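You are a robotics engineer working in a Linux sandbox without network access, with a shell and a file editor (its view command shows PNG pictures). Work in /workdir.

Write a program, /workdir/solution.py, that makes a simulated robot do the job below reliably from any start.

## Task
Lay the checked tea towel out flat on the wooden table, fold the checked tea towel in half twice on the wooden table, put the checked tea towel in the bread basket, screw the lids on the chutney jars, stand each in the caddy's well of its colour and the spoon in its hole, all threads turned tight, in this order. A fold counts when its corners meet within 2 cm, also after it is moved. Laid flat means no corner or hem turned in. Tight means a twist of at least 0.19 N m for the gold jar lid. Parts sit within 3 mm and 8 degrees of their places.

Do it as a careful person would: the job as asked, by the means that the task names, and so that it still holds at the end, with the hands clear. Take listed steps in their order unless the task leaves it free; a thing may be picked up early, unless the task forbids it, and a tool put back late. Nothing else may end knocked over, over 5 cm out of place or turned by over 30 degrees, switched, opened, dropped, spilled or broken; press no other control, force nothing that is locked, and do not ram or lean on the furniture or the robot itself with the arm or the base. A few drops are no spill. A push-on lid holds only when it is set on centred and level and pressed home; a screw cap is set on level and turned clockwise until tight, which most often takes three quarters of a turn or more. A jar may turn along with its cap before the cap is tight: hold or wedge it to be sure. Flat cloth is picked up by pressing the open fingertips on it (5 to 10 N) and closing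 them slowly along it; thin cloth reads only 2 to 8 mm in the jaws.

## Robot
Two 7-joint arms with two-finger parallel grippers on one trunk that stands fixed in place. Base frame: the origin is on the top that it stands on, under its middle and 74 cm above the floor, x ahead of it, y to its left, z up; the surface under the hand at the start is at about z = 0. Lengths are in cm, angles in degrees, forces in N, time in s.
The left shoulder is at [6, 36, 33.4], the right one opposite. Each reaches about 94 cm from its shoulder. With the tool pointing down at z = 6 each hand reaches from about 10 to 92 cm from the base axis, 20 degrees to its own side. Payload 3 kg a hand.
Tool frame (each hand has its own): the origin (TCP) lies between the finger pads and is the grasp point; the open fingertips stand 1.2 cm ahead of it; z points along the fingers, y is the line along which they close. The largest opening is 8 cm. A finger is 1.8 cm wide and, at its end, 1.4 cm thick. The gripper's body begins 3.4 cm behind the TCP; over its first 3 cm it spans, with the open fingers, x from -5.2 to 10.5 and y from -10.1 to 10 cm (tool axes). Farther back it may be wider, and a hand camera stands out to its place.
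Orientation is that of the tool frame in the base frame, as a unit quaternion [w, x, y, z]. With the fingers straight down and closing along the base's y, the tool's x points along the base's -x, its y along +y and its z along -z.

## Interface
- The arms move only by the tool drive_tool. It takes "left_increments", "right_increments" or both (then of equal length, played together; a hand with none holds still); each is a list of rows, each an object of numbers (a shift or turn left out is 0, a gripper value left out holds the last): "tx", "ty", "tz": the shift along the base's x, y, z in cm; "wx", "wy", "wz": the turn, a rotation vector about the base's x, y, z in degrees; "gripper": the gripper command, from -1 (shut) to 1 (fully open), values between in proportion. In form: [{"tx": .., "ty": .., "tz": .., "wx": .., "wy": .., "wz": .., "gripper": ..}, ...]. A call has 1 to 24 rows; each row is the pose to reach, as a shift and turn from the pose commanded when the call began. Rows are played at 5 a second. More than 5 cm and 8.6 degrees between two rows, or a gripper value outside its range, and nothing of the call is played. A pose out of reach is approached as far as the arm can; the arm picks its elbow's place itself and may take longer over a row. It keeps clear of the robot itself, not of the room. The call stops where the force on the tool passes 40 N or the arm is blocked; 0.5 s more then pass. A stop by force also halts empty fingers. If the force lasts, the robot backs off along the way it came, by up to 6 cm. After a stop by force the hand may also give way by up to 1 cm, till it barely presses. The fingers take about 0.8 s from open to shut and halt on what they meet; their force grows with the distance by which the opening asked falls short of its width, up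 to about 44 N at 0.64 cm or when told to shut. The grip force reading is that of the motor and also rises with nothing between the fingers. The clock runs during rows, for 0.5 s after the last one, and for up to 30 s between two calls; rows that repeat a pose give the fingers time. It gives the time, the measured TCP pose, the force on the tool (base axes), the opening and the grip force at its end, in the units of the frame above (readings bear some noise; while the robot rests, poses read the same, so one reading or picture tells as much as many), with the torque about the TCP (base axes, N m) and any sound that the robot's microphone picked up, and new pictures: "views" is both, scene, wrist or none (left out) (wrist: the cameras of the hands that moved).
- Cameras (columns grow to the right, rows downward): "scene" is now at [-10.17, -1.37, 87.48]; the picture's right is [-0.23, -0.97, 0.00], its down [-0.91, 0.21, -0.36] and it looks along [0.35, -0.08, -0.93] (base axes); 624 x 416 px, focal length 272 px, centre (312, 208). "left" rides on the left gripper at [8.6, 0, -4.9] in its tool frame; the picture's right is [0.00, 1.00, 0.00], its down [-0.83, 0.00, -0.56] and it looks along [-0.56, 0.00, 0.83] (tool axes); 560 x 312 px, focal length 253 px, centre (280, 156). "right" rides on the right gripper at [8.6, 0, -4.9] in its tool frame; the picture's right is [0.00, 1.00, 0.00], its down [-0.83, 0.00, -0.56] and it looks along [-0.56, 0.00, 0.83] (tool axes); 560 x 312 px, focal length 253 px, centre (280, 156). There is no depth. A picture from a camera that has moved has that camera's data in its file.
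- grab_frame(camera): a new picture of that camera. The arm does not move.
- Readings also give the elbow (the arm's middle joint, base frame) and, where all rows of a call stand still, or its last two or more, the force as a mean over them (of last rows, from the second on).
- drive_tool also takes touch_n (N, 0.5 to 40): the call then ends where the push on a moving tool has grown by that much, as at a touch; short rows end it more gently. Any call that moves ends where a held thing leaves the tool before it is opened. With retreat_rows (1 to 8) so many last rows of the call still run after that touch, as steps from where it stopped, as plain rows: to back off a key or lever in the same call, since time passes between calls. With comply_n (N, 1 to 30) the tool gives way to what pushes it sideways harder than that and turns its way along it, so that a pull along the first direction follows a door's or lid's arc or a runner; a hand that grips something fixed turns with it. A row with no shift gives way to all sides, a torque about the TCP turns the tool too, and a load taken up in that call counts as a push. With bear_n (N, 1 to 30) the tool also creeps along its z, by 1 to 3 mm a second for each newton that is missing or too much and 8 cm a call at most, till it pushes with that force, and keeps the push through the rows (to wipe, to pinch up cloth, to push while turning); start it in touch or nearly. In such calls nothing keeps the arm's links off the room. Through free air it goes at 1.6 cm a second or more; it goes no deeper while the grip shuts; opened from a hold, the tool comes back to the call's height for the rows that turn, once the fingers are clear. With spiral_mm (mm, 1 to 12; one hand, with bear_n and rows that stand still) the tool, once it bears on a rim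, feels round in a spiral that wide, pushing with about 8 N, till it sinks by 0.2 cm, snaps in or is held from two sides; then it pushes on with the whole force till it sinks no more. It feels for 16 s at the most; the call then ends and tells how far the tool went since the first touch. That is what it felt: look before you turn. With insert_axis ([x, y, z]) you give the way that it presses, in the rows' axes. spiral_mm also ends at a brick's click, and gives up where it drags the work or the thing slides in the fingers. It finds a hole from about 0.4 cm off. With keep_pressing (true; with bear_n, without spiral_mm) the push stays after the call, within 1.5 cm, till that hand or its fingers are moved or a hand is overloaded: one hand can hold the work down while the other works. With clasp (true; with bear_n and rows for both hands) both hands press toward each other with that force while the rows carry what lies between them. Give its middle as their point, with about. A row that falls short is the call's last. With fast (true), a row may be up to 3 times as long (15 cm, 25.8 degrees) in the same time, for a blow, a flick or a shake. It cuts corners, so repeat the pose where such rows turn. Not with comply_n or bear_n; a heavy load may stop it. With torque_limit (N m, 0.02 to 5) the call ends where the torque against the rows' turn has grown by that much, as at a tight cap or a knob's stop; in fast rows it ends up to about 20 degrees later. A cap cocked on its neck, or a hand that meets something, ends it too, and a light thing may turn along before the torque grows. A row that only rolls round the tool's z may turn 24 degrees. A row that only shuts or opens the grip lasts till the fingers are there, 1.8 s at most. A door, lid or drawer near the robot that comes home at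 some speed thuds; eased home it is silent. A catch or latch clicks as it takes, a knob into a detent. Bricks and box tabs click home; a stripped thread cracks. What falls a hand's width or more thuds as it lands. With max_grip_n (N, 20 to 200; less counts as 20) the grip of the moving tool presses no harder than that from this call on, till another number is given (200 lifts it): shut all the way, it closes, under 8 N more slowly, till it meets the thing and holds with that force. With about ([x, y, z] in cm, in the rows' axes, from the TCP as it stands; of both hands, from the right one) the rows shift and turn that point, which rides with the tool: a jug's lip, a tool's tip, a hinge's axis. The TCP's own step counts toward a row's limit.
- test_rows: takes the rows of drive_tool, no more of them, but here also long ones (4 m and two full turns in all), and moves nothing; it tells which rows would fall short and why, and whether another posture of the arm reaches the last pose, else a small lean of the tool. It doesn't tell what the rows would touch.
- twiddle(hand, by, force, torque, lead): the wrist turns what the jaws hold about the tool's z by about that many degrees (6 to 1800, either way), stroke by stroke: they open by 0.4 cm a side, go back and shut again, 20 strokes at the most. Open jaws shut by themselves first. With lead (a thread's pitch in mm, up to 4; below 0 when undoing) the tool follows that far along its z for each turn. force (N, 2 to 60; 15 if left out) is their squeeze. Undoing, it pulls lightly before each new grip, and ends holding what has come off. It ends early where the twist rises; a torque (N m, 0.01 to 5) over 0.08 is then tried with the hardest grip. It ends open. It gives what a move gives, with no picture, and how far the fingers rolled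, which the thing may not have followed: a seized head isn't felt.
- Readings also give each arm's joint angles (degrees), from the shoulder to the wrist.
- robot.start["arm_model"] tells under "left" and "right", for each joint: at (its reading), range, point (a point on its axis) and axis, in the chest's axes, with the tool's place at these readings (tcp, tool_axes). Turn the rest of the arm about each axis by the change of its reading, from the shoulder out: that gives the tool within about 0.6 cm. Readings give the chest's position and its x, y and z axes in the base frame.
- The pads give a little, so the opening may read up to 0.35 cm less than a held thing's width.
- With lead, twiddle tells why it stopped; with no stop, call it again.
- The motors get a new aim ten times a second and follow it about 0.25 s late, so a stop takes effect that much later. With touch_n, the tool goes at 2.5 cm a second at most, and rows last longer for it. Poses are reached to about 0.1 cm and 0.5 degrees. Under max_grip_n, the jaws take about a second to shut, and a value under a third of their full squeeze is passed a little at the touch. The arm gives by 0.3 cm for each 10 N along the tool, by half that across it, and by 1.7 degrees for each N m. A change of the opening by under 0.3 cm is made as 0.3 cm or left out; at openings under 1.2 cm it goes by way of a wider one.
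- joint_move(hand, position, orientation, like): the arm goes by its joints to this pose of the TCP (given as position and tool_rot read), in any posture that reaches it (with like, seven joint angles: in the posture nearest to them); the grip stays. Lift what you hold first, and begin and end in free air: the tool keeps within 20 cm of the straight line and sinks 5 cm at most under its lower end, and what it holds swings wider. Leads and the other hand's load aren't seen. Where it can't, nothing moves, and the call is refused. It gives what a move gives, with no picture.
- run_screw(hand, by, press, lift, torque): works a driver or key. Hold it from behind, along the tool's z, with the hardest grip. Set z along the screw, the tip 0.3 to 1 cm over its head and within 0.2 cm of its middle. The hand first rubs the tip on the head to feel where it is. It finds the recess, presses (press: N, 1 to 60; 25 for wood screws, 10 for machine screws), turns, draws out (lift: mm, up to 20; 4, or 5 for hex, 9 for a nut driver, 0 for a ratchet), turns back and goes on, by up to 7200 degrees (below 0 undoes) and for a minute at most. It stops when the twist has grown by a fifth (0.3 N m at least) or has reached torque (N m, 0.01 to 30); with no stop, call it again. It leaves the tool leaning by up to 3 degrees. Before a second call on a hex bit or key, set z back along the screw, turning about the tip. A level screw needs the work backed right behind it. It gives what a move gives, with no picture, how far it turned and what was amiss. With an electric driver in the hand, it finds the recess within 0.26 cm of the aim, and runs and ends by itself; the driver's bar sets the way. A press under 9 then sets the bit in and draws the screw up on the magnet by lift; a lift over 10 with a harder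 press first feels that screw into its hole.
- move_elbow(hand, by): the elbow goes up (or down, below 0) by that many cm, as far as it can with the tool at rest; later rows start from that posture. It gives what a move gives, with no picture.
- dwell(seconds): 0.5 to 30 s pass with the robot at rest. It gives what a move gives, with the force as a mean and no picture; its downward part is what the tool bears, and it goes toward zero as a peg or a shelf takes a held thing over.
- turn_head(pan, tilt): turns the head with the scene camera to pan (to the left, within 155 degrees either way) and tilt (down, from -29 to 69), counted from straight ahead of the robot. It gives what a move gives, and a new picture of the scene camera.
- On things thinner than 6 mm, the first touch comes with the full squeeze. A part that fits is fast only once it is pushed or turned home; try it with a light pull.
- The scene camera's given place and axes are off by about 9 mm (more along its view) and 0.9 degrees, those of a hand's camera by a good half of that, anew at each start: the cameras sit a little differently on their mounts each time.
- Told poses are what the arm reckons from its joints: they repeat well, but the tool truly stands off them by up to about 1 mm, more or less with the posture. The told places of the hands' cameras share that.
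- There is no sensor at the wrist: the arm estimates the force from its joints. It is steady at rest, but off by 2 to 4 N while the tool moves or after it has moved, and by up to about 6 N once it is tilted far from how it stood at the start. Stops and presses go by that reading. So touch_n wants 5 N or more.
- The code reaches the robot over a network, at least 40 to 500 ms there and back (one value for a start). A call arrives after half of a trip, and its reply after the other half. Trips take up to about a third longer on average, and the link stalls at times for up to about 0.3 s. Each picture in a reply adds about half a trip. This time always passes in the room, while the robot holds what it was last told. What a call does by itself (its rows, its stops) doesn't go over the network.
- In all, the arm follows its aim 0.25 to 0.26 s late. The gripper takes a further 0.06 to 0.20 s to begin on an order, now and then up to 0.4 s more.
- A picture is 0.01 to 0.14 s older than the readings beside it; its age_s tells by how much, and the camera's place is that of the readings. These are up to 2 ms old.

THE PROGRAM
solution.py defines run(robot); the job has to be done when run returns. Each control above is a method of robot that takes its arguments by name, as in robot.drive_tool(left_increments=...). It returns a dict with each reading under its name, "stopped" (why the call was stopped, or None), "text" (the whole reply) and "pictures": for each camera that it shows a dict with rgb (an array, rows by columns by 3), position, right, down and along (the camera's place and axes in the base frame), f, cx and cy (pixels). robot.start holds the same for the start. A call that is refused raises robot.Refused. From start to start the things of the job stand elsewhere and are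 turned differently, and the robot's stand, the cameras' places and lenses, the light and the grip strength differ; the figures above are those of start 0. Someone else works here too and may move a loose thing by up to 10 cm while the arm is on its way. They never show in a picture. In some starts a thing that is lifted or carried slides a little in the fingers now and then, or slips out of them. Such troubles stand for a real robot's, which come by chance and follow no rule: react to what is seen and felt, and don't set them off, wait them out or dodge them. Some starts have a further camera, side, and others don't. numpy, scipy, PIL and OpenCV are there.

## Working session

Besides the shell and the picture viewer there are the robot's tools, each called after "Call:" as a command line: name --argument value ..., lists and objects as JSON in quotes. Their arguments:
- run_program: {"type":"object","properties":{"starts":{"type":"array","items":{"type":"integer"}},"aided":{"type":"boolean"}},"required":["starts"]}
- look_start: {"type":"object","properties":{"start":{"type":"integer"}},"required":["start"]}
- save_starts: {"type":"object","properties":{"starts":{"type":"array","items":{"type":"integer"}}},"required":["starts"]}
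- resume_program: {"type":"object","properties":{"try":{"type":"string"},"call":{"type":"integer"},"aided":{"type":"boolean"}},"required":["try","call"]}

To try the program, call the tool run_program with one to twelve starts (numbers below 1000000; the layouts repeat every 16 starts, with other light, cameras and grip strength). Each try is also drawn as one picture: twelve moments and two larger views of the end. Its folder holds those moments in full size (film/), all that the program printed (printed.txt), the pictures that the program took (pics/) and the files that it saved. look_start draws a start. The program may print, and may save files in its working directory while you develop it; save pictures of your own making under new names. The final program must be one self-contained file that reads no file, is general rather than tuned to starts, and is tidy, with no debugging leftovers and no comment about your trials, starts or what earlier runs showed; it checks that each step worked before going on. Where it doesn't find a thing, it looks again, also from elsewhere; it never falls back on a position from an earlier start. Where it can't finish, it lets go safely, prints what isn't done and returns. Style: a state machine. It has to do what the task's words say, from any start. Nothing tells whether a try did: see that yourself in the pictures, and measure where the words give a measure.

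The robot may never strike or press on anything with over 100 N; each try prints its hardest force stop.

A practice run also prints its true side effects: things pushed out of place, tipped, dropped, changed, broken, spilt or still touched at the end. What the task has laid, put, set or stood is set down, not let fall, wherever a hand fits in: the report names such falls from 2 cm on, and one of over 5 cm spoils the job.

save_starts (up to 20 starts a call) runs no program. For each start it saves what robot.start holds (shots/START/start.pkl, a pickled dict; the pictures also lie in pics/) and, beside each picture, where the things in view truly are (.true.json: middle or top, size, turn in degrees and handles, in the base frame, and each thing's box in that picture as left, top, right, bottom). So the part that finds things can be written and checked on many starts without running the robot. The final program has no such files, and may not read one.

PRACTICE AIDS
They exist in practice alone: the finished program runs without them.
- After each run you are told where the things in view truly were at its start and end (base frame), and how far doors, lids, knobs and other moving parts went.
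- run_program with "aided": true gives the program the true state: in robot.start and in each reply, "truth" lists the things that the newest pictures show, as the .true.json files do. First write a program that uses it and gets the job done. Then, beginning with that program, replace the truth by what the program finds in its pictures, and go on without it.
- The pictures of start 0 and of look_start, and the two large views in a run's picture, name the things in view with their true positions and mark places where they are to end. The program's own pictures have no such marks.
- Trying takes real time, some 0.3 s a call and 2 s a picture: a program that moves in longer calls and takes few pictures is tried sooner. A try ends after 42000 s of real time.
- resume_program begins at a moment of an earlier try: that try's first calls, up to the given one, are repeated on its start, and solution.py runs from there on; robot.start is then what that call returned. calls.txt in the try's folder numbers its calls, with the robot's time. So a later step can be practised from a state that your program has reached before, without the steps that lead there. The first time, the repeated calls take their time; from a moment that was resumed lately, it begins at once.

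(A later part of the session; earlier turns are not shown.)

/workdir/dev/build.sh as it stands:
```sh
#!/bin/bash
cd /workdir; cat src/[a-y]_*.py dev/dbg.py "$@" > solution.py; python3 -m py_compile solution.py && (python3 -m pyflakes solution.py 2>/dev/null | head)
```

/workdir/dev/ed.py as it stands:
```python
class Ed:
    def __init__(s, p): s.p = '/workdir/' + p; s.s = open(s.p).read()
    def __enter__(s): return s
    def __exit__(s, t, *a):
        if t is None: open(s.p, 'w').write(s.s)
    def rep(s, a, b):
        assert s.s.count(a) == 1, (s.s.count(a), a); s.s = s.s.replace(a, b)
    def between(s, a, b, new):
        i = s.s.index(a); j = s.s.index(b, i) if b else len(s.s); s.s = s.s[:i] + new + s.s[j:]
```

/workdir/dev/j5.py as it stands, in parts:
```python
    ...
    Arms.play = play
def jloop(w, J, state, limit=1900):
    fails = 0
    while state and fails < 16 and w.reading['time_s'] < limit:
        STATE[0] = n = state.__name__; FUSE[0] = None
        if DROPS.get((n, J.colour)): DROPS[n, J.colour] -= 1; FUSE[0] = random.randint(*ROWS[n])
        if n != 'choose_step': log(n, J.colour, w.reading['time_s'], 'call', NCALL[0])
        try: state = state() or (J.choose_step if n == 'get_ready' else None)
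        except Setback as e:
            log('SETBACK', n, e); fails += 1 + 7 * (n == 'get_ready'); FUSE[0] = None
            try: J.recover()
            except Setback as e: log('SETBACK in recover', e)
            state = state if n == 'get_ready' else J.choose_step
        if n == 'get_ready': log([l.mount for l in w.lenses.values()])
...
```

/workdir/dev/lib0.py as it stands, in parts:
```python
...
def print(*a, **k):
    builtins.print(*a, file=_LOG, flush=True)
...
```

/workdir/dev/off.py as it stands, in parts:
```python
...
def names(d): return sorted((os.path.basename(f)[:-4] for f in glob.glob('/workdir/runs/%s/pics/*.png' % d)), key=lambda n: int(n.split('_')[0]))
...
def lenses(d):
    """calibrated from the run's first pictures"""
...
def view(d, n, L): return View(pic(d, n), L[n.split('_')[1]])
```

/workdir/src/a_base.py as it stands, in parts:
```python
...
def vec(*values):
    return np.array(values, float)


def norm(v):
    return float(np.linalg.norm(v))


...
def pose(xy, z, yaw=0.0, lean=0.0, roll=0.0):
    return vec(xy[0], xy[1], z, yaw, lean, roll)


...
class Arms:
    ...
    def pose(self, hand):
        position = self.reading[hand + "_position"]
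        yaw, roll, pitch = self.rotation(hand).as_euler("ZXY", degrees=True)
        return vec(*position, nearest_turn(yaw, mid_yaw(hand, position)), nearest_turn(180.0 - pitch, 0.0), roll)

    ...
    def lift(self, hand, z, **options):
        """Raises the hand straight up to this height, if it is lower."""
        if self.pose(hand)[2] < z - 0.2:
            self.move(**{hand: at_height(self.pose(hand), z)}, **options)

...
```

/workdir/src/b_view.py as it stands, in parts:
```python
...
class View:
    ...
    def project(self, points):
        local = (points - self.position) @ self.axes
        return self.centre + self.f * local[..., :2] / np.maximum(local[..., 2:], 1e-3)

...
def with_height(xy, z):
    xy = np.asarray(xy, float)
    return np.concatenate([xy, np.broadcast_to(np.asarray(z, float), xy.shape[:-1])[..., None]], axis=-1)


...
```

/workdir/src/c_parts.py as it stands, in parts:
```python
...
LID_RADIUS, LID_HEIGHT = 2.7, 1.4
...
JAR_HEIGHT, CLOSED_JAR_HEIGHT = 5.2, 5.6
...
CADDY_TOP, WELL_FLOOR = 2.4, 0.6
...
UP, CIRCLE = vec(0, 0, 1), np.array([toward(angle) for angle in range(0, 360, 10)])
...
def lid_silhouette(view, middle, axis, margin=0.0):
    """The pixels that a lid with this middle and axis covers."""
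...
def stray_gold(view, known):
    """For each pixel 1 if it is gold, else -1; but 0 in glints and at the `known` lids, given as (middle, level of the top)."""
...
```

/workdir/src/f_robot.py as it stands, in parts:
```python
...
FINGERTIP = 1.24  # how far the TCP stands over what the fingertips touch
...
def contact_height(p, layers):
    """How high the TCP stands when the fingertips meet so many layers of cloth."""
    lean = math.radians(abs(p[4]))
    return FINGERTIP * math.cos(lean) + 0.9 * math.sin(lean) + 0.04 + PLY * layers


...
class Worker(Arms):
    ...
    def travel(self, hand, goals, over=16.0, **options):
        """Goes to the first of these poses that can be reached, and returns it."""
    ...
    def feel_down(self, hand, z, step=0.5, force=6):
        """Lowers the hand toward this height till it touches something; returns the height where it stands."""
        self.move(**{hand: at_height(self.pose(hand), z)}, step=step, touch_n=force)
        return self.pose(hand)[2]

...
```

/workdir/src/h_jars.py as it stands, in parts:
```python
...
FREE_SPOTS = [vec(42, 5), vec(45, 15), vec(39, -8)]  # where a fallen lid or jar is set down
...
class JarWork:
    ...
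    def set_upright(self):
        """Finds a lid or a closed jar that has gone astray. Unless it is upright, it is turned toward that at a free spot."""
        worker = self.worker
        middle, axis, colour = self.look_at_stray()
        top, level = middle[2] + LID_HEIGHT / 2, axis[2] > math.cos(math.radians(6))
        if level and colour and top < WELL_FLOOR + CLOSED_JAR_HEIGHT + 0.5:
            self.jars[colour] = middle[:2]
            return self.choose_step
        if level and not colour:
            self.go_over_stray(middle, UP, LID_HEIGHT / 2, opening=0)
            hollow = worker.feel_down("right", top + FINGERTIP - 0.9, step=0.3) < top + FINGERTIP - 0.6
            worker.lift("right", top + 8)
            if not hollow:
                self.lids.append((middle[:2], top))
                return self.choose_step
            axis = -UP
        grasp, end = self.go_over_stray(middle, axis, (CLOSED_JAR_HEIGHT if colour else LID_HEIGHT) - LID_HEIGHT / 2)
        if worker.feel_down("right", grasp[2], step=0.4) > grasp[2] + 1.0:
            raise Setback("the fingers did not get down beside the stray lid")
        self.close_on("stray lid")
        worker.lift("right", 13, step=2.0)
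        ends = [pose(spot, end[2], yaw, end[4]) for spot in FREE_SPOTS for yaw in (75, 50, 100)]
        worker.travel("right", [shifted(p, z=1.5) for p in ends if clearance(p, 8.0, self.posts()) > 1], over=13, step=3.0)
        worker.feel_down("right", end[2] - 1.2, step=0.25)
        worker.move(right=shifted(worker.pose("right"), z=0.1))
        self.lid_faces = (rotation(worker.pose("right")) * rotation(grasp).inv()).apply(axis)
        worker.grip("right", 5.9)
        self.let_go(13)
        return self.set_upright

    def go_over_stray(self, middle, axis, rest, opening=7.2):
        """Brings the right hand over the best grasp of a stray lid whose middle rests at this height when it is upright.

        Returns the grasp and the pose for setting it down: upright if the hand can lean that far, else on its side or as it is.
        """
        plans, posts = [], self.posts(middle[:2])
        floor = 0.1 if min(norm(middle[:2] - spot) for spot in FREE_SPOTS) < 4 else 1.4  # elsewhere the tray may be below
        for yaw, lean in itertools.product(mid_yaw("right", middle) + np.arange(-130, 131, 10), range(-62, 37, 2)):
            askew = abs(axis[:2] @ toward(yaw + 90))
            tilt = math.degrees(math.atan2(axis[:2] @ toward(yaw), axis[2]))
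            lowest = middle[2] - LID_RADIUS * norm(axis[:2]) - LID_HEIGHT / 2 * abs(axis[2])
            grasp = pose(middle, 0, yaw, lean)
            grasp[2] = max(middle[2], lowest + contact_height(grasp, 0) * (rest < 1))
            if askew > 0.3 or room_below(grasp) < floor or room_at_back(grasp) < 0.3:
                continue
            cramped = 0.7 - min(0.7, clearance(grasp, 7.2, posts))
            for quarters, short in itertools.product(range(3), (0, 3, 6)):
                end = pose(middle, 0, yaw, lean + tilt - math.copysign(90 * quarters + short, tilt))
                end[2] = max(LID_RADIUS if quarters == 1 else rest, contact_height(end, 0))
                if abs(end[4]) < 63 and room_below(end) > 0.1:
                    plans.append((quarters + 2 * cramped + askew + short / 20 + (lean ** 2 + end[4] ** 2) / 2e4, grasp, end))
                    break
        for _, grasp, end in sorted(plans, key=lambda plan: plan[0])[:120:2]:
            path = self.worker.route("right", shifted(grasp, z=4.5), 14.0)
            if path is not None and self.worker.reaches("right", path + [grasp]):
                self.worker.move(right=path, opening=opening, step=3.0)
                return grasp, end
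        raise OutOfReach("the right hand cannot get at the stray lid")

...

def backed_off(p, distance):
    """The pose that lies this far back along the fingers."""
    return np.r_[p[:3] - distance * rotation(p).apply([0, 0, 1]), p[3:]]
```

```bash
cd /workdir && for s in 65 71; do echo == $s; grep -v noreach runs/193_start$s/log.txt | cut -c1-260 | head -42; done
```

```text
== 65
get_ready green 0.0 call 0
[array([-0.18,  0.01, -0.79,  0.03,  0.26, -0.17]), array([-0.87, -0.02,  0.66,  0.05, -0.08,  0.27])]
take_spoon green 66.5 call 58
cap_jar green 105.6 call 83
   DROP at [ 34.06  20.94  12.11  59.87 -14.42  -0.18] call 100
SETBACK cap_jar the held thing left the tool
set_upright green 130.5 call 102
   stray [33.76 19.93  3.21] [-0.98 -0.19  0.02] None tilt 89 TRUE (array([33.9, 19.9,  3.1]), 90, 103.0, None) call 166 t 153.7
   plan [33.76 19.93  3.21 18.61 -8.    0.  ] [33.76 19.93  2.7  18.61 -6.8   0.  ]
   felt 3.21 [33.78 19.92  3.16 18.47 -8.07 -0.31] F [0.9 2.2 3.7] w 7.19 (array([33.9, 19.9,  3.1]), 90, 103.0, None)
   felt 1.50 [42.03  5.08  2.76 74.76 -7.06  0.2 ] F [ 0.2 -1.4  2.9] w 5.37 (array([42. ,  5.2,  2.7]), 91, 160.0, None)
set_upright green 174.4 call 181
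   stray [41.99  5.22  2.93] [-0.36 -0.93  0.03] None tilt 88 TRUE (array([42. ,  5.2,  2.7]), 90, 160.0, None) call 204 t 189.9
   plan [41.99  5.22  2.93 73.87 36.    0.  ] [ 41.99   5.22   1.51  73.87 -52.34   0.  ]
   felt 2.93 [42.    5.17  2.96 74.11 35.72 -0.26] F [ 0.4 -0.2 -0.1] w 7.15 (array([42. ,  5.2,  2.7]), 90, 160.0, None)
   felt 0.31 [ 42.03   5.03   1.48  74.8  -51.91  -0.35] F [1.5 1.2 7.8] w 5.35 (array([41.9,  4.8,  1.4]), 5, 156.0, None)
set_upright green 212.0 call 219
   stray [41.79  4.72  1.13] [-0.2  -0.11  0.97] None tilt 13 TRUE (array([41.8,  4.8,  0.7]), 0, 156.0, None) call 241 t 228.3
   plan [41.79  4.72  1.21 23.69  6.    0.  ] [41.79  4.72  1.38 23.69 -6.95  0.  ]
   felt 1.21 [41.76  4.74  1.32 23.81  5.96 -0.08] F [1.5 1.1 3. ] w 7.19 (array([41.8,  4.8,  0.7]), 0, 156.0, None)
   felt 0.18 [42.01  5.09  1.89 75.34 -6.97  0.17] F [ 1.2 -2.5  2.7] w 5.35 (array([42. ,  5. ,  1.3]), 12, -153.0, None)
set_upright green 250.2 call 256
   stray [42.03  5.12  1.07] [-0.14 -0.26  0.95] None tilt 17 TRUE (array([42. ,  5.2,  0.7]), 0, -153.0, None) call 279 t 267.5
   plan [42.03  5.12  1.07 63.77  2.    0.  ] [ 42.03   5.12   1.47  63.77 -15.35   0.  ]
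   felt 1.07 [42.04  5.15  1.28 63.5   1.97  0.13] F [ 0.  -0.8  3.6] w 7.19 (array([42. ,  5.2,  0.7]), 0, -153.0, None)
   felt 0.27 [ 41.95   4.98   2.    74.95 -15.45   0.26] F [ 0.2 -0.5  2.2] w 5.32 (array([41.9,  4.9,  1.4]), 17, -142.0, None)
set_upright green 287.6 call 294
   stray [42.05  4.66  1.05] [-0.04 -0.42  0.91] None tilt 25 TRUE (array([42.1,  4.7,  0.7]), 0, -143.0, None) call 317 t 304.4
   plan [42.05  4.66  1.05 83.44 -2.    0.  ] [ 42.05   4.66   1.55  83.44 -27.12   0.  ]
   felt 1.05 [42.02  4.65  1.25 83.43 -1.96  0.21] F [-0.4 -0.3  2.3] w 7.19 (array([42.1,  4.7,  0.7]), 0, -143.0, None)
   felt 0.35 [ 41.97   5.05   2.33  75.11 -27.32  -0.02] F [ 1.3 -0.5  4.7] w 5.35 (array([41.9,  4.9,  1.8]), 25, -154.0, None)
set_upright green 324.7 call 332
   stray [42.04  4.74  1.02] [-0.13 -0.34  0.93] None tilt 21 TRUE (array([42.1,  4.8,  0.7]), 0, -151.0, None) call 355 t 340.8
   plan [42.04  4.74  1.02 73.51 10.    0.  ] [ 42.04   4.74   1.43  73.51 -10.98   0.  ]
   felt 1.02 [42.08  4.78  1.37 73.51 10.01 -0.03] F [ 0.2 -2.   5.9] w 7.19 (array([42.1,  4.8,  0.7]), 0, -151.0, None)
   felt 0.23 [ 42.12   4.99   2.22  75.   -10.95  -0.13] F [ 0.7 -1.5  3.4] w 5.35 (array([42. ,  4.8,  1.6]), 21, -152.0, None)
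set_upright green 360.1 call 370
   stray [41.84  4.35  1.06] [-0.05 -0.42  0.91] None tilt 25 TRUE (array([41.9,  4.4,  0.7]), 0, -150.0, None) call 392 t 376.4
   plan [41.84  4.35  1.06 83.39 -4.    0.  ] [ 41.84   4.35   1.56  83.39 -28.76   0.  ]
   felt 1.06 [41.77  4.39  1.31 83.58 -4.15  0.17] F [1.3 0.9 3.5] w 7.19 (array([41.9,  4.4,  0.7]), 0, -150.0, None)
   felt 0.36 [ 42.02   5.06   2.27  74.97 -28.66   0.1 ] F [0.5 0.7 4.4] w 5.32 (array([42. ,  4.8,  1.7]), 24, -161.0, None)
set_upright green 396.6 call 407
== 71
get_ready green 0.0 call 0
[array([-0.02,  0.52, -0.76,  0.14, -0.01, -0.22]), array([-0.25, -0.14, -1.43,  0.02,  0.06,  0.16])]
take_spoon green 66.1 call 58
cap_jar green 104.2 call 82
   DROP at [ 35.29  24.6   13.27  44.88 -21.81   0.03] call 96
SETBACK cap_jar the held thing left the tool
set_upright green 127.9 call 98
   stray [42.6  29.39  0.67] [0.09 0.1  0.99] None tilt 8 TRUE (array([42.6, 29.3,  0.7]), 0, -104.0, None) call 191 t 157.4
   plan [42.6  29.39  0.95 45.76 -4.    0.  ] [42.6  29.39  1.34 45.76  3.78  0.  ]
   felt 0.95 [42.75 29.36  1.24 45.94 -3.96  0.06] F [-1.   1.   1.1] w 7.22 (array([42.6, 29.3,  0.7]), 0, -104.0, None)
   felt 0.14 [42.    5.03  1.55 74.96  3.99  0.12] F [-1.1  1.3  0.6] w 5.37 (array([42.,  5.,  1.]), 6, -75.0, None)
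set_upright green 178.5 call 206
   stray [41.95  4.9   0.79] [-0.17 -0.21  0.96] None tilt 16 TRUE (array([42. ,  5. ,  0.7]), 0, -75.0, None) call 228 t 195.2
   plan [41.95  4.9   0.79 53.68  8.    0.  ] [41.95  4.9   1.39 53.68 -7.65  0.  ]
   felt 0.79 [41.99  4.9   1.3  53.9   8.11 -0.  ] F [-0.5  0.9  1.3] w 7.14 (array([42. ,  5. ,  0.7]), 0, -75.0, None)
   felt 0.19 [42.06  5.03  1.93 74.69 -7.6  -0.12] F [0.4 1.2 0. ] w 5.37 (array([42. ,  5. ,  1.3]), 14, -53.0, None)
set_upright green 215.2 call 243
   stray [41.76  4.78  0.89] [-0.21 -0.26  0.94] None tilt 20 TRUE (array([41.8,  4.9,  0.7]), 0, -57.0, None) call 265 t 231.4
   plan [41.76  4.78  0.89 53.75 10.    0.  ] [41.76  4.78  1.41 53.75 -9.62  0.  ]
   felt 0.89 [41.79  4.78  1.35 53.45 10.06  0.08] F [-0.6  2.   1.3] w 7.18 (array([41.8,  4.9,  0.7]), 0, -57.0, None)
   felt 0.21 [42.07  4.98  1.36 75.08 -9.64 -0.12] F [1.  0.6 1. ] w 5.37 (array([42. ,  4.8,  0.7]), 1, -30.0, None)
set_upright green 252.6 call 280
   stray [41.86  4.79  0.86] [-0.13 -0.25  0.96] None tilt 17 TRUE (array([41.9,  4.9,  0.7]), 0, -30.0, None) call 302 t 268.7
   plan [41.86  4.79  0.88 63.68 14.    0.  ] [41.86  4.79  1.32 63.68 -2.54  0.  ]
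   felt 0.88 [41.89  4.77  1.38 63.51 13.96  0.28] F [-0.9  0.9 -0.1] w 7.22 (array([41.9,  4.9,  0.7]), 0, -30.0, None)
   felt 0.12 [41.99  5.08  1.39 74.79 -2.71  0.05] F [-0.9 -0.3  1.1] w 5.37 (array([42. ,  4.9,  0.7]), 1, -20.0, None)
set_upright green 289.2 call 317
   stray [41.94  4.87  0.81] [-0.17 -0.22  0.96] None tilt 16 TRUE (array([42. ,  5. ,  0.7]), 0, -20.0, None) call 339 t 305.6
   plan [41.94  4.87  0.81 53.67  8.    0.  ] [41.94  4.87  1.4  53.67 -8.16  0.  ]
   felt 0.81 [41.97  4.91  2.66 53.88  7.95 -0.31] F [-1.3  0.5  0.2] w 7.18 (array([44. , -0.6,  0.7]), 0, -12.0, None)
SETBACK set_upright the fingers did not get down beside the stray lid
set_upright green 316.1 call 348
   stray [43.98 -0.72  0.88] [-0.03 -0.23  0.97] None tilt 13 TRUE (array([44. , -0.6,  0.7]), 0, -12.0, None) call 363 t 331.1
   plan [43.98 -0.72  1.05 37.89 14.    0.  ] [43.98 -0.72  1.35 37.89  4.56  0.  ]
  STOP 338.3 stopped in row 12 (right hand): the force on the tool passed its limit at 40 N (the readings are from after the stop); the commanded pose is
SETBACK set_upright stopped in row 12 (right hand): the force on the tool passed its limit at 40 N (the readings are from after the stop)
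set_upright green 342.5 call 371
   stray [44.   -0.7   0.86] [-0.   -0.2   0.98] None tilt 12 TRUE (array([44. , -0.6,  0.7]), 0, -12.0, None) call 386 t 357.4
   plan [ 44.    -0.7    1.04 127.89 -10.     0.  ] [ 44.    -0.7    1.51 127.89 -19.21   0.  ]
   felt 1.04 [ 44.06  -0.66   1.33 127.68  -9.91   0.12] F [0.  0.6 1.5] w 7.18 (array([44. , -0.6,  0.7]), 0, -12.0, None)
   felt 0.31 [ 42.11   5.05   1.44  75.24 -19.29   0.05] F [-0.2 -0.1  0.3] w 5.37 (array([42.1,  5. ,  0.8]), 2, -64.0, None)
set_upright green 379.6 call 401
```

```bash
cd /workdir && cat dev/off.py; cat dev/pl.py; python3 dev/pl.py runs/193_start65 20 50 | cut -c1-160
```

```text
import glob, json, os, sys, cv2, numpy as np
exec(''.join(open(f).read() for f in sorted(glob.glob('/workdir/src/[a-h]_*.py'))))
sys.path.insert(0, '/workdir/dev')
from data import grid as montage
np.set_printoptions(precision=2, suppress=True, linewidth=200)
def names(d): return sorted((os.path.basename(f)[:-4] for f in glob.glob('/workdir/runs/%s/pics/*.png' % d)), key=lambda n: int(n.split('_')[0]))
def pic(d, n):
    f = '/workdir/runs/%s/pics/%s' % (d, n); j = json.load(open(f + '.json')); j['rgb'] = cv2.imread(f + '.png')[..., ::-1].copy(); return j
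def lenses(d):
    """calibrated from the run's first pictures"""
    L = {h: Lens() for h in HANDS}; L['scene'] = Lens()
    for h in HANDS:
        S = []
        for n in [n for n in names(d) if n.endswith(h) and 0 < int(n.split('_')[0]) < 60][:7]:
            v = View(pic(d, n), L[h]); w = find_empty_wells(v, BENCH, 25)
            if w is not None: S.append((v, np.array(w)))
        calibrate(L[h], S)
    return L
def view(d, n, L): return View(pic(d, n), L[n.split('_')[1]])
import glob,json,os,sys
# pl.py rundir from to : list the pictures between two calls
d='runs/'+sys.argv[1]; a,b=int(sys.argv[2]),int(sys.argv[3])
T={int(l.split()[0]):float(l.split()[1]) for l in open(d+'/calls.txt') if l[0].isdigit()}
fs=sorted(glob.glob(d+'/pics/*.json'),key=lambda f:int(os.path.basename(f).split('_')[0]))
for f in fs:
    n=os.path.basename(f)[:-5]; k=int(n.split('_')[0])
    if a<=k<=b: print(n, 't%d'%T.get(k,0), [round(x) for x in json.load(open(f))['position']], end=' | ')
print()Traceback (most recent call last):
  File "/workdir/dev/pl.py", line 4, in <module>
    T={int(l.split()[0]):float(l.split()[1]) for l in open(d+'/calls.txt') if l[0].isdigit()}
                                                      ~~~~^^^^^^^^^^^^^^^^
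FileNotFoundError: [Errno 2] No such file or directory: 'runs/runs/193_start65/calls.txt'
```

```bash
cd /workdir && python3 dev/pl.py 193_start65 100 330 | cut -c1-1600; cat > /tmp/s1.py <<'EOF'
exec(open('/workdir/dev/off.py').read())
d='193_start65'; L=lenses(d); N=[n for n in names(d) if 296<=int(n.split('_')[0])<=318][-4:]
print(N)
ims=[]
for n in N:
    v=view(d,n,L); c=v.project(vec(42.1,4.7,0.7)).astype(int)
    vote=stray_gold(v,[]); sil=lid_silhouette(v,vec(42.1,4.7,0.7),UP)
    im=v.rgb.astype(np.uint8).copy(); m=np.stack([(vote>0)*255,sil*255,(vote==0)*255],-1).astype(np.uint8)
    ims+= [im,m]
im=np.concatenate([np.concatenate(ims[i:i+2],1) for i in range(0,len(ims),2)],0)
cv2.imwrite('/tmp/a.png',im[...,::-1])
EOF
python3 /tmp/s1.py
```

```text
100_right t127 [22, 10, 36] | 106_right t133 [22, 14, 16] | 117_right t134 [31, 18, 21] | 126_right t138 [22, 10, 36] | 179_right t172 [45, 21, 25] | 186_right t179 [42, 13, 25] | 189_right t180 [31, 13, 25] | 195_right t181 [26, 18, 9] | 202_right t186 [40, -3, 9] | 210_right t198 [22, 10, 36] | 213_right t204 [33, 11, 25] | 224_right t217 [40, 15, 25] | 227_right t217 [53, 3, 25] | 231_right t218 [39, -3, 25] | 237_right t223 [39, -4, 2] | 244_right t232 [41, 4, 11] | 251_right t245 [22, 10, 36] | 254_right t247 [31, 10, 25] | 265_right t256 [38, 14, 25] | 268_right t256 [52, 3, 25] | 271_right t257 [38, -4, 25] | 277_right t262 [33, 1, 5] | 284_right t274 [40, -3, 8] | 291_right t283 [22, 10, 36] | 294_right t287 [31, 11, 25] | 306_right t294 [38, 15, 25] | 309_right t294 [52, 3, 25] | 312_right t297 [38, -3, 25] | 318_right t305 [38, -3, 6] | 324_right t315 [40, -2, 9] | 
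['306_right', '309_right', '312_right', '318_right']
```

View /tmp/a.png

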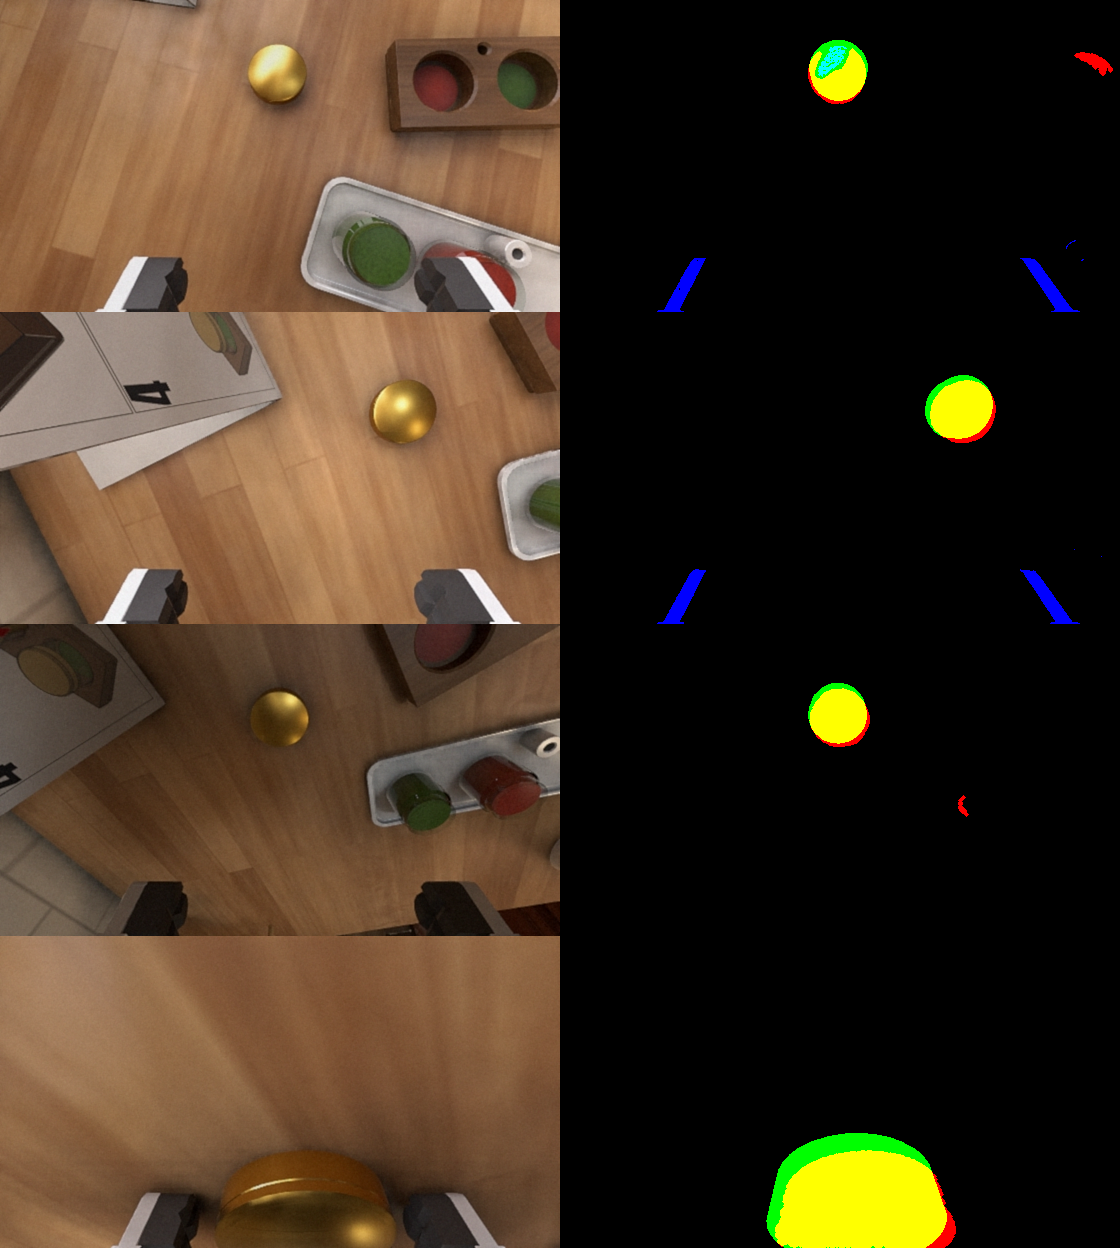

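```bash
cd /workdir && sed -n '336,375p' runs/193_start71/calls.txt | cut -c1-220; grep -v noreach runs/193_start71/log.txt | grep -n -A1 STOP | cut -c1-200;  grep -v noreach runs/193_start65/log.txt | grep -n -B3 STOP | cut -c1-200; python3 dev/pl.py 193_start71 325 385
```

```text
336 300.8 s grab_frame
337 301.0 s test_rows
338 305.6 s drive_tool
339 305.8 s grab_frame
340 306.8 s test_rows
341 306.9 s test_rows
342 309.2 s drive_tool
343 311.7 s drive_tool
344 311.9 s grab_frame
345 313.0 s drive_tool
346 314.2 s drive_tool
347 315.2 s move_elbow
348 316.1 s move_elbow
349 316.3 s test_rows
350 318.6 s drive_tool
351 318.8 s grab_frame
352 319.0 s test_rows
353 321.1 s drive_tool
354 321.2 s grab_frame
355 321.4 s test_rows
356 323.1 s drive_tool
357 323.3 s grab_frame
358 323.6 s test_rows
359 325.8 s drive_tool
360 326.0 s grab_frame
361 326.2 s test_rows
362 331.1 s drive_tool
363 331.2 s grab_frame
364 332.1 s test_rows
365 332.3 s test_rows
366 335.1 s drive_tool
367 338.3 s drive_tool
368 339.3 s drive_tool
369 340.6 s drive_tool
370 341.6 s move_elbow
371 342.5 s move_elbow
372 342.7 s test_rows
373 344.9 s drive_tool
374 345.1 s grab_frame
375 345.3 s test_rows
35:  STOP 338.3 stopped in row 12 (right hand): the force on the tool passed its limit at 40 N (the readings are from after the stop); the commanded pose is
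36-SETBACK set_upright stopped in row 12 (right hand): the force on the tool passed its limit at 40 N (the readings are from after the stop)
--
50:  STOP 439.8 stopped in row 12 (right hand): the force on the tool passed its limit at 40 N (the readings are from after the stop); the commanded pose is
51-SETBACK set_upright stopped in row 12 (right hand): the force on the tool passed its limit at 40 N (the readings are from after the stop)
--
65:  STOP 537.5 stopped in row 12 (right hand): the force on the tool passed its limit at 40 N (the readings are from after the stop); the commanded pose is
66-SETBACK set_upright stopped in row 12 (right hand): the force on the tool passed its limit at 40 N (the readings are from after the stop)
137-set_upright green 1123.4 call 1346
138-   stray [42.    4.76  1.04] [-0.1  -0.13  0.99] None tilt 9 TRUE (array([42. ,  4.9,  0.7]), 0, -137.0, None) call 1368 t 1139.7
139-   plan [42.    4.76  1.24 53.55  4.    0.  ] [42.    4.76  1.36 53.55 -5.45  0.  ]
140:  STOP 1146.7 stopped in row 12 (right hand): the force on the tool passed its limit at 40 N (the readings are from after the stop); the commanded pose is
329_right t295 [38, 15, 25] | 332_right t298 [52, 3, 25] | 335_right t300 [38, -3, 25] | 341_right t306 [38, -4, 4] | 347_right t315 [40, -3, 7] | 355_right t321 [22, 10, 36] | 358_right t323 [31, 11, 25] | 368_right t339 [38, 15, 25] | 371_right t342 [52, 3, 25] | 375_right t345 [38, -3, 25] | 380_right t349 [36, -2, 6] | 
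```

```bash
cd /workdir && cat > /tmp/e1.py <<'EOF'
exec(open('/workdir/dev/ed.py').read())
with Ed('src/h_jars.py') as e:
    e.rep('''        top, level = middle[2] + LID_HEIGHT / 2, axis[2] > math.cos(math.radians(6))
        if level and colour and top < WELL_FLOOR + CLOSED_JAR_HEIGHT + 0.5:
            self.jars[colour] = middle[:2]
            return self.choose_step
        if level and not colour:
            self.go_over_stray(middle, UP, LID_HEIGHT / 2, opening=0)
            hollow = worker.feel_down("right", top + FINGERTIP - 0.9, step=0.3) < top + FINGERTIP - 0.6
            worker.lift("right", top + 8)
            if not hollow:
                self.lids.append((middle[:2], top))
                return self.choose_step
            axis = -UP
''', '''        level = axis[2] > math.cos(math.radians(35))  # an outline tells little of a smaller tilt
        if level and colour and middle[2] < WELL_FLOOR + CLOSED_JAR_HEIGHT:
            self.jars[colour] = middle[:2]
            return self.choose_step
        if level and not colour and at_free_spot(middle):
            middle, axis = with_height(middle[:2], LID_HEIGHT / 2), -UP
            worker.travel("right", [pose(middle, 4.5, yaw) for yaw in (75, 50, 100)], over=13, opening=0)
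            hollow = worker.feel_down("right", FINGERTIP + 0.4, step=0.25) < FINGERTIP + 0.8
            worker.lift("right", 9)
            if not hollow:
                self.lids.append((middle[:2], LID_HEIGHT))
                return self.choose_step
''')
    e.rep('''        floor = 0.1 if min(norm(middle[:2] - spot) for spot in FREE_SPOTS) < 4 else 1.4  # elsewhere the tray may be below
''', '''        floor = 0.1 if at_free_spot(middle) else 1.4  # elsewhere the tray may be below
        lowest = max(0.0, middle[2] - LID_RADIUS * norm(axis[:2]) - LID_HEIGHT / 2 * abs(axis[2])) * (rest < 1)
''')
    e.rep('''            lowest = middle[2] - LID_RADIUS * norm(axis[:2]) - LID_HEIGHT / 2 * abs(axis[2])
''', '')
    e.rep("lowest + contact_height(grasp, 0) * (rest < 1))", "lowest + contact_height(grasp, 0))")
    e.rep('''def backed_off(p, distance):''', '''def at_free_spot(p):
    return min(norm(p[:2] - spot) for spot in FREE_SPOTS) < 4


def backed_off(p, distance):''')
EOF
python3 /tmp/e1.py && sed -i 's/limit=1900/limit=1500/' dev/j5.py && dev/build.sh dev/j5.py
```

```text
(no output)
```

Call:
run_program --starts '[65,71,73]' --aided true

```text
start 65: the program ran to its end; ended at 1219 s after 1076 calls; force stops 0; side effects: none; picture: runs/194_start65/film.png
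truly, at the start (base frame, cm): checked tea towel middle [22.6, -24.2, 1.8], its own corners [[19.6, -16.6, 0.1], [14.1, -22.2, 2.0], [29.0, -35.4, 0.3], [36.9, -20.6, 0.1]], 31% lying open; wooden table top [36.9, -26.2, 0.0], turned -90.0 degrees; wooden caddy middle [23.9, 1.7, 1.2], turned -74.0 degrees; cilantro chutney jar middle [30.9, 18.0, 3.0], turned -93.0 degrees; tomato chutney jar middle [23.2, 18.5, 3.0], turned -93.0 degrees; chutney spoon middle [19.1, 15.5, 6.3], turned -93.0 degrees; gold jar lid middle [15.4, 18.9, 1.1], turned -93.0 degrees; gold jar lid middle [7.6, 19.4, 1.1], turned -93.0 degrees; leaflet middle [63.5, -19.4, 13.3], turned -84.0 degrees; bread basket middle [16.4, -58.5, 2.0], turned -92.0 degrees
truly, at the end (base frame, cm): checked tea towel middle [22.6, -24.2, 1.8], its own corners [[19.6, -16.6, 0.1], [14.1, -22.2, 2.0], [29.0, -35.4, 0.3], [36.9, -20.6, 0.1]], 31% lying open; wooden table top [36.9, -26.2, 0.0], turned -90.0 degrees; wooden caddy middle [23.9, 1.6, 1.2], turned -75.0 degrees; tomato chutney jar middle [27.6, 2.5, 3.2], turned -78.0 degrees; chutney spoon middle [24.6, -1.2, 6.5], turned -175.0 degrees; gold jar lid middle [20.3, 0.7, 5.5], turned -162.0 degrees; gold jar lid middle [27.6, 2.5, 5.5], turned -141.0 degrees; narrow dish middle [19.3, 18.9, 1.3], turned -93.0 degrees; bread basket middle [16.4, -58.5, 2.0], turned -92.0 degrees; leaflet middle [63.5, -19.4, 13.3], turned -84.0 degrees

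start 71: the program ran to its end; ended at 1512 s after 1475 calls; force stops 0; side effects: chutney spoon is still touched; picture: runs/194_start71/film.png
truly, at the start (base frame, cm): checked tea towel middle [22.6, -24.2, 1.8], its own corners [[19.6, -16.6, 0.1], [14.1, -22.2, 2.0], [29.0, -35.4, 0.3], [36.9, -20.6, 0.1]], 31% lying open; wooden table top [36.9, -26.2, 0.0], turned -90.0 degrees; bread basket top [18.5, -58.3, 0.5], turned -86.0 degrees; wooden caddy middle [18.1, 4.0, 1.2], turned -104.0 degrees; cilantro chutney jar middle [30.9, 20.2, 3.0], turned -84.0 degrees; tomato chutney jar middle [23.2, 19.4, 3.0], turned -84.0 degrees; chutney spoon middle [19.6, 15.8, 6.3], turned -84.0 degrees; gold jar lid middle [15.4, 18.5, 1.1], turned -84.0 degrees; gold jar lid middle [7.7, 17.6, 1.1], turned -84.0 degrees; leaflet middle [64.2, -19.4, 13.3], turned -94.0 degrees; bread basket middle [18.5, -58.3, 2.0], turned -86.0 degrees
truly, at the end (base frame, cm): checked tea towel middle [22.6, -24.2, 1.8], its own corners [[19.6, -16.6, 0.1], [14.1, -22.2, 2.0], [29.0, -35.4, 0.3], [36.9, -20.6, 0.1]], 31% lying open; wooden table top [36.9, -26.2, 0.0], turned -90.0 degrees; bread basket top [18.5, -58.3, 0.5], turned -86.0 degrees; wooden caddy middle [17.5, 4.1, 1.2], turned -102.0 degrees; cilantro chutney jar middle [13.9, 4.9, 3.2], turned 46.0 degrees; tomato chutney jar middle [21.2, 3.4, 3.2], turned 52.0 degrees; chutney spoon middle [55.1, 37.0, 8.6], turned 50.0 degrees; gold jar lid middle [13.9, 4.9, 5.5], turned -52.0 degrees; gold jar lid middle [21.2, 3.4, 5.5], turned 7.0 degrees; narrow dish middle [19.3, 19.2, 1.3], turned -84.0 degrees; leaflet middle [68.1, 21.0, -20.2], turned -90.0 degrees

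start 73: the program ran to its end; ended at 1030 s after 910 calls; force stops 0; side effects: none; picture: runs/194_start73/film.png
truly, at the start (base frame, cm): checked tea towel middle [22.6, -24.2, 1.8], its own corners [[19.6, -16.6, 0.1], [14.1, -22.2, 2.0], [29.0, -35.4, 0.3], [36.9, -20.6, 0.1]], 31% lying open; wooden table top [36.9, -26.2, 0.0], turned -90.0 degrees; bread basket top [21.0, -57.7, 0.5], turned -86.0 degrees; wooden caddy middle [20.8, 2.0, 1.2], turned -101.0 degrees; cilantro chutney jar middle [31.1, 17.5, 3.0], turned -90.0 degrees; tomato chutney jar middle [23.3, 17.5, 3.0], turned -90.0 degrees; chutney spoon middle [19.4, 14.3, 6.3], turned -90.0 degrees; gold jar lid middle [15.5, 17.5, 1.1], turned -90.0 degrees; gold jar lid middle [7.7, 17.5, 1.1], turned -90.0 degrees; leaflet middle [63.1, -25.7, 13.3], turned -81.0 degrees; bread basket middle [21.0, -57.7, 2.0], turned -86.0 degrees
truly, at the end (base frame, cm): checked tea towel middle [22.6, -24.2, 1.8], its own corners [[19.6, -16.6, 0.1], [14.1, -22.2, 2.0], [29.0, -35.4, 0.3], [36.9, -20.6, 0.1]], 31% lying open; wooden table top [36.9, -26.2, 0.0], turned -90.0 degrees; bread basket top [21.0, -57.7, 0.5], turned -86.0 degrees; wooden caddy middle [20.9, 2.3, 1.2], turned -101.0 degrees; cilantro chutney jar middle [17.3, 3.0, 3.2], turned 46.0 degrees; tomato chutney jar middle [24.5, 1.5, 3.2], turned 36.0 degrees; chutney spoon middle [20.3, -0.4, 6.5], turned -84.0 degrees; gold jar lid middle [17.3, 3.0, 5.5], turned -12.0 degrees; gold jar lid middle [24.5, 1.5, 5.5], turned -22.0 degrees; narrow dish middle [19.5, 17.7, 1.3], turned -90.0 degrees; bread basket middle [21.0, -57.7, 2.0], turned -86.0 degrees; leaflet middle [63.1, -25.7, 13.3],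 turned -81.0 degrees
```

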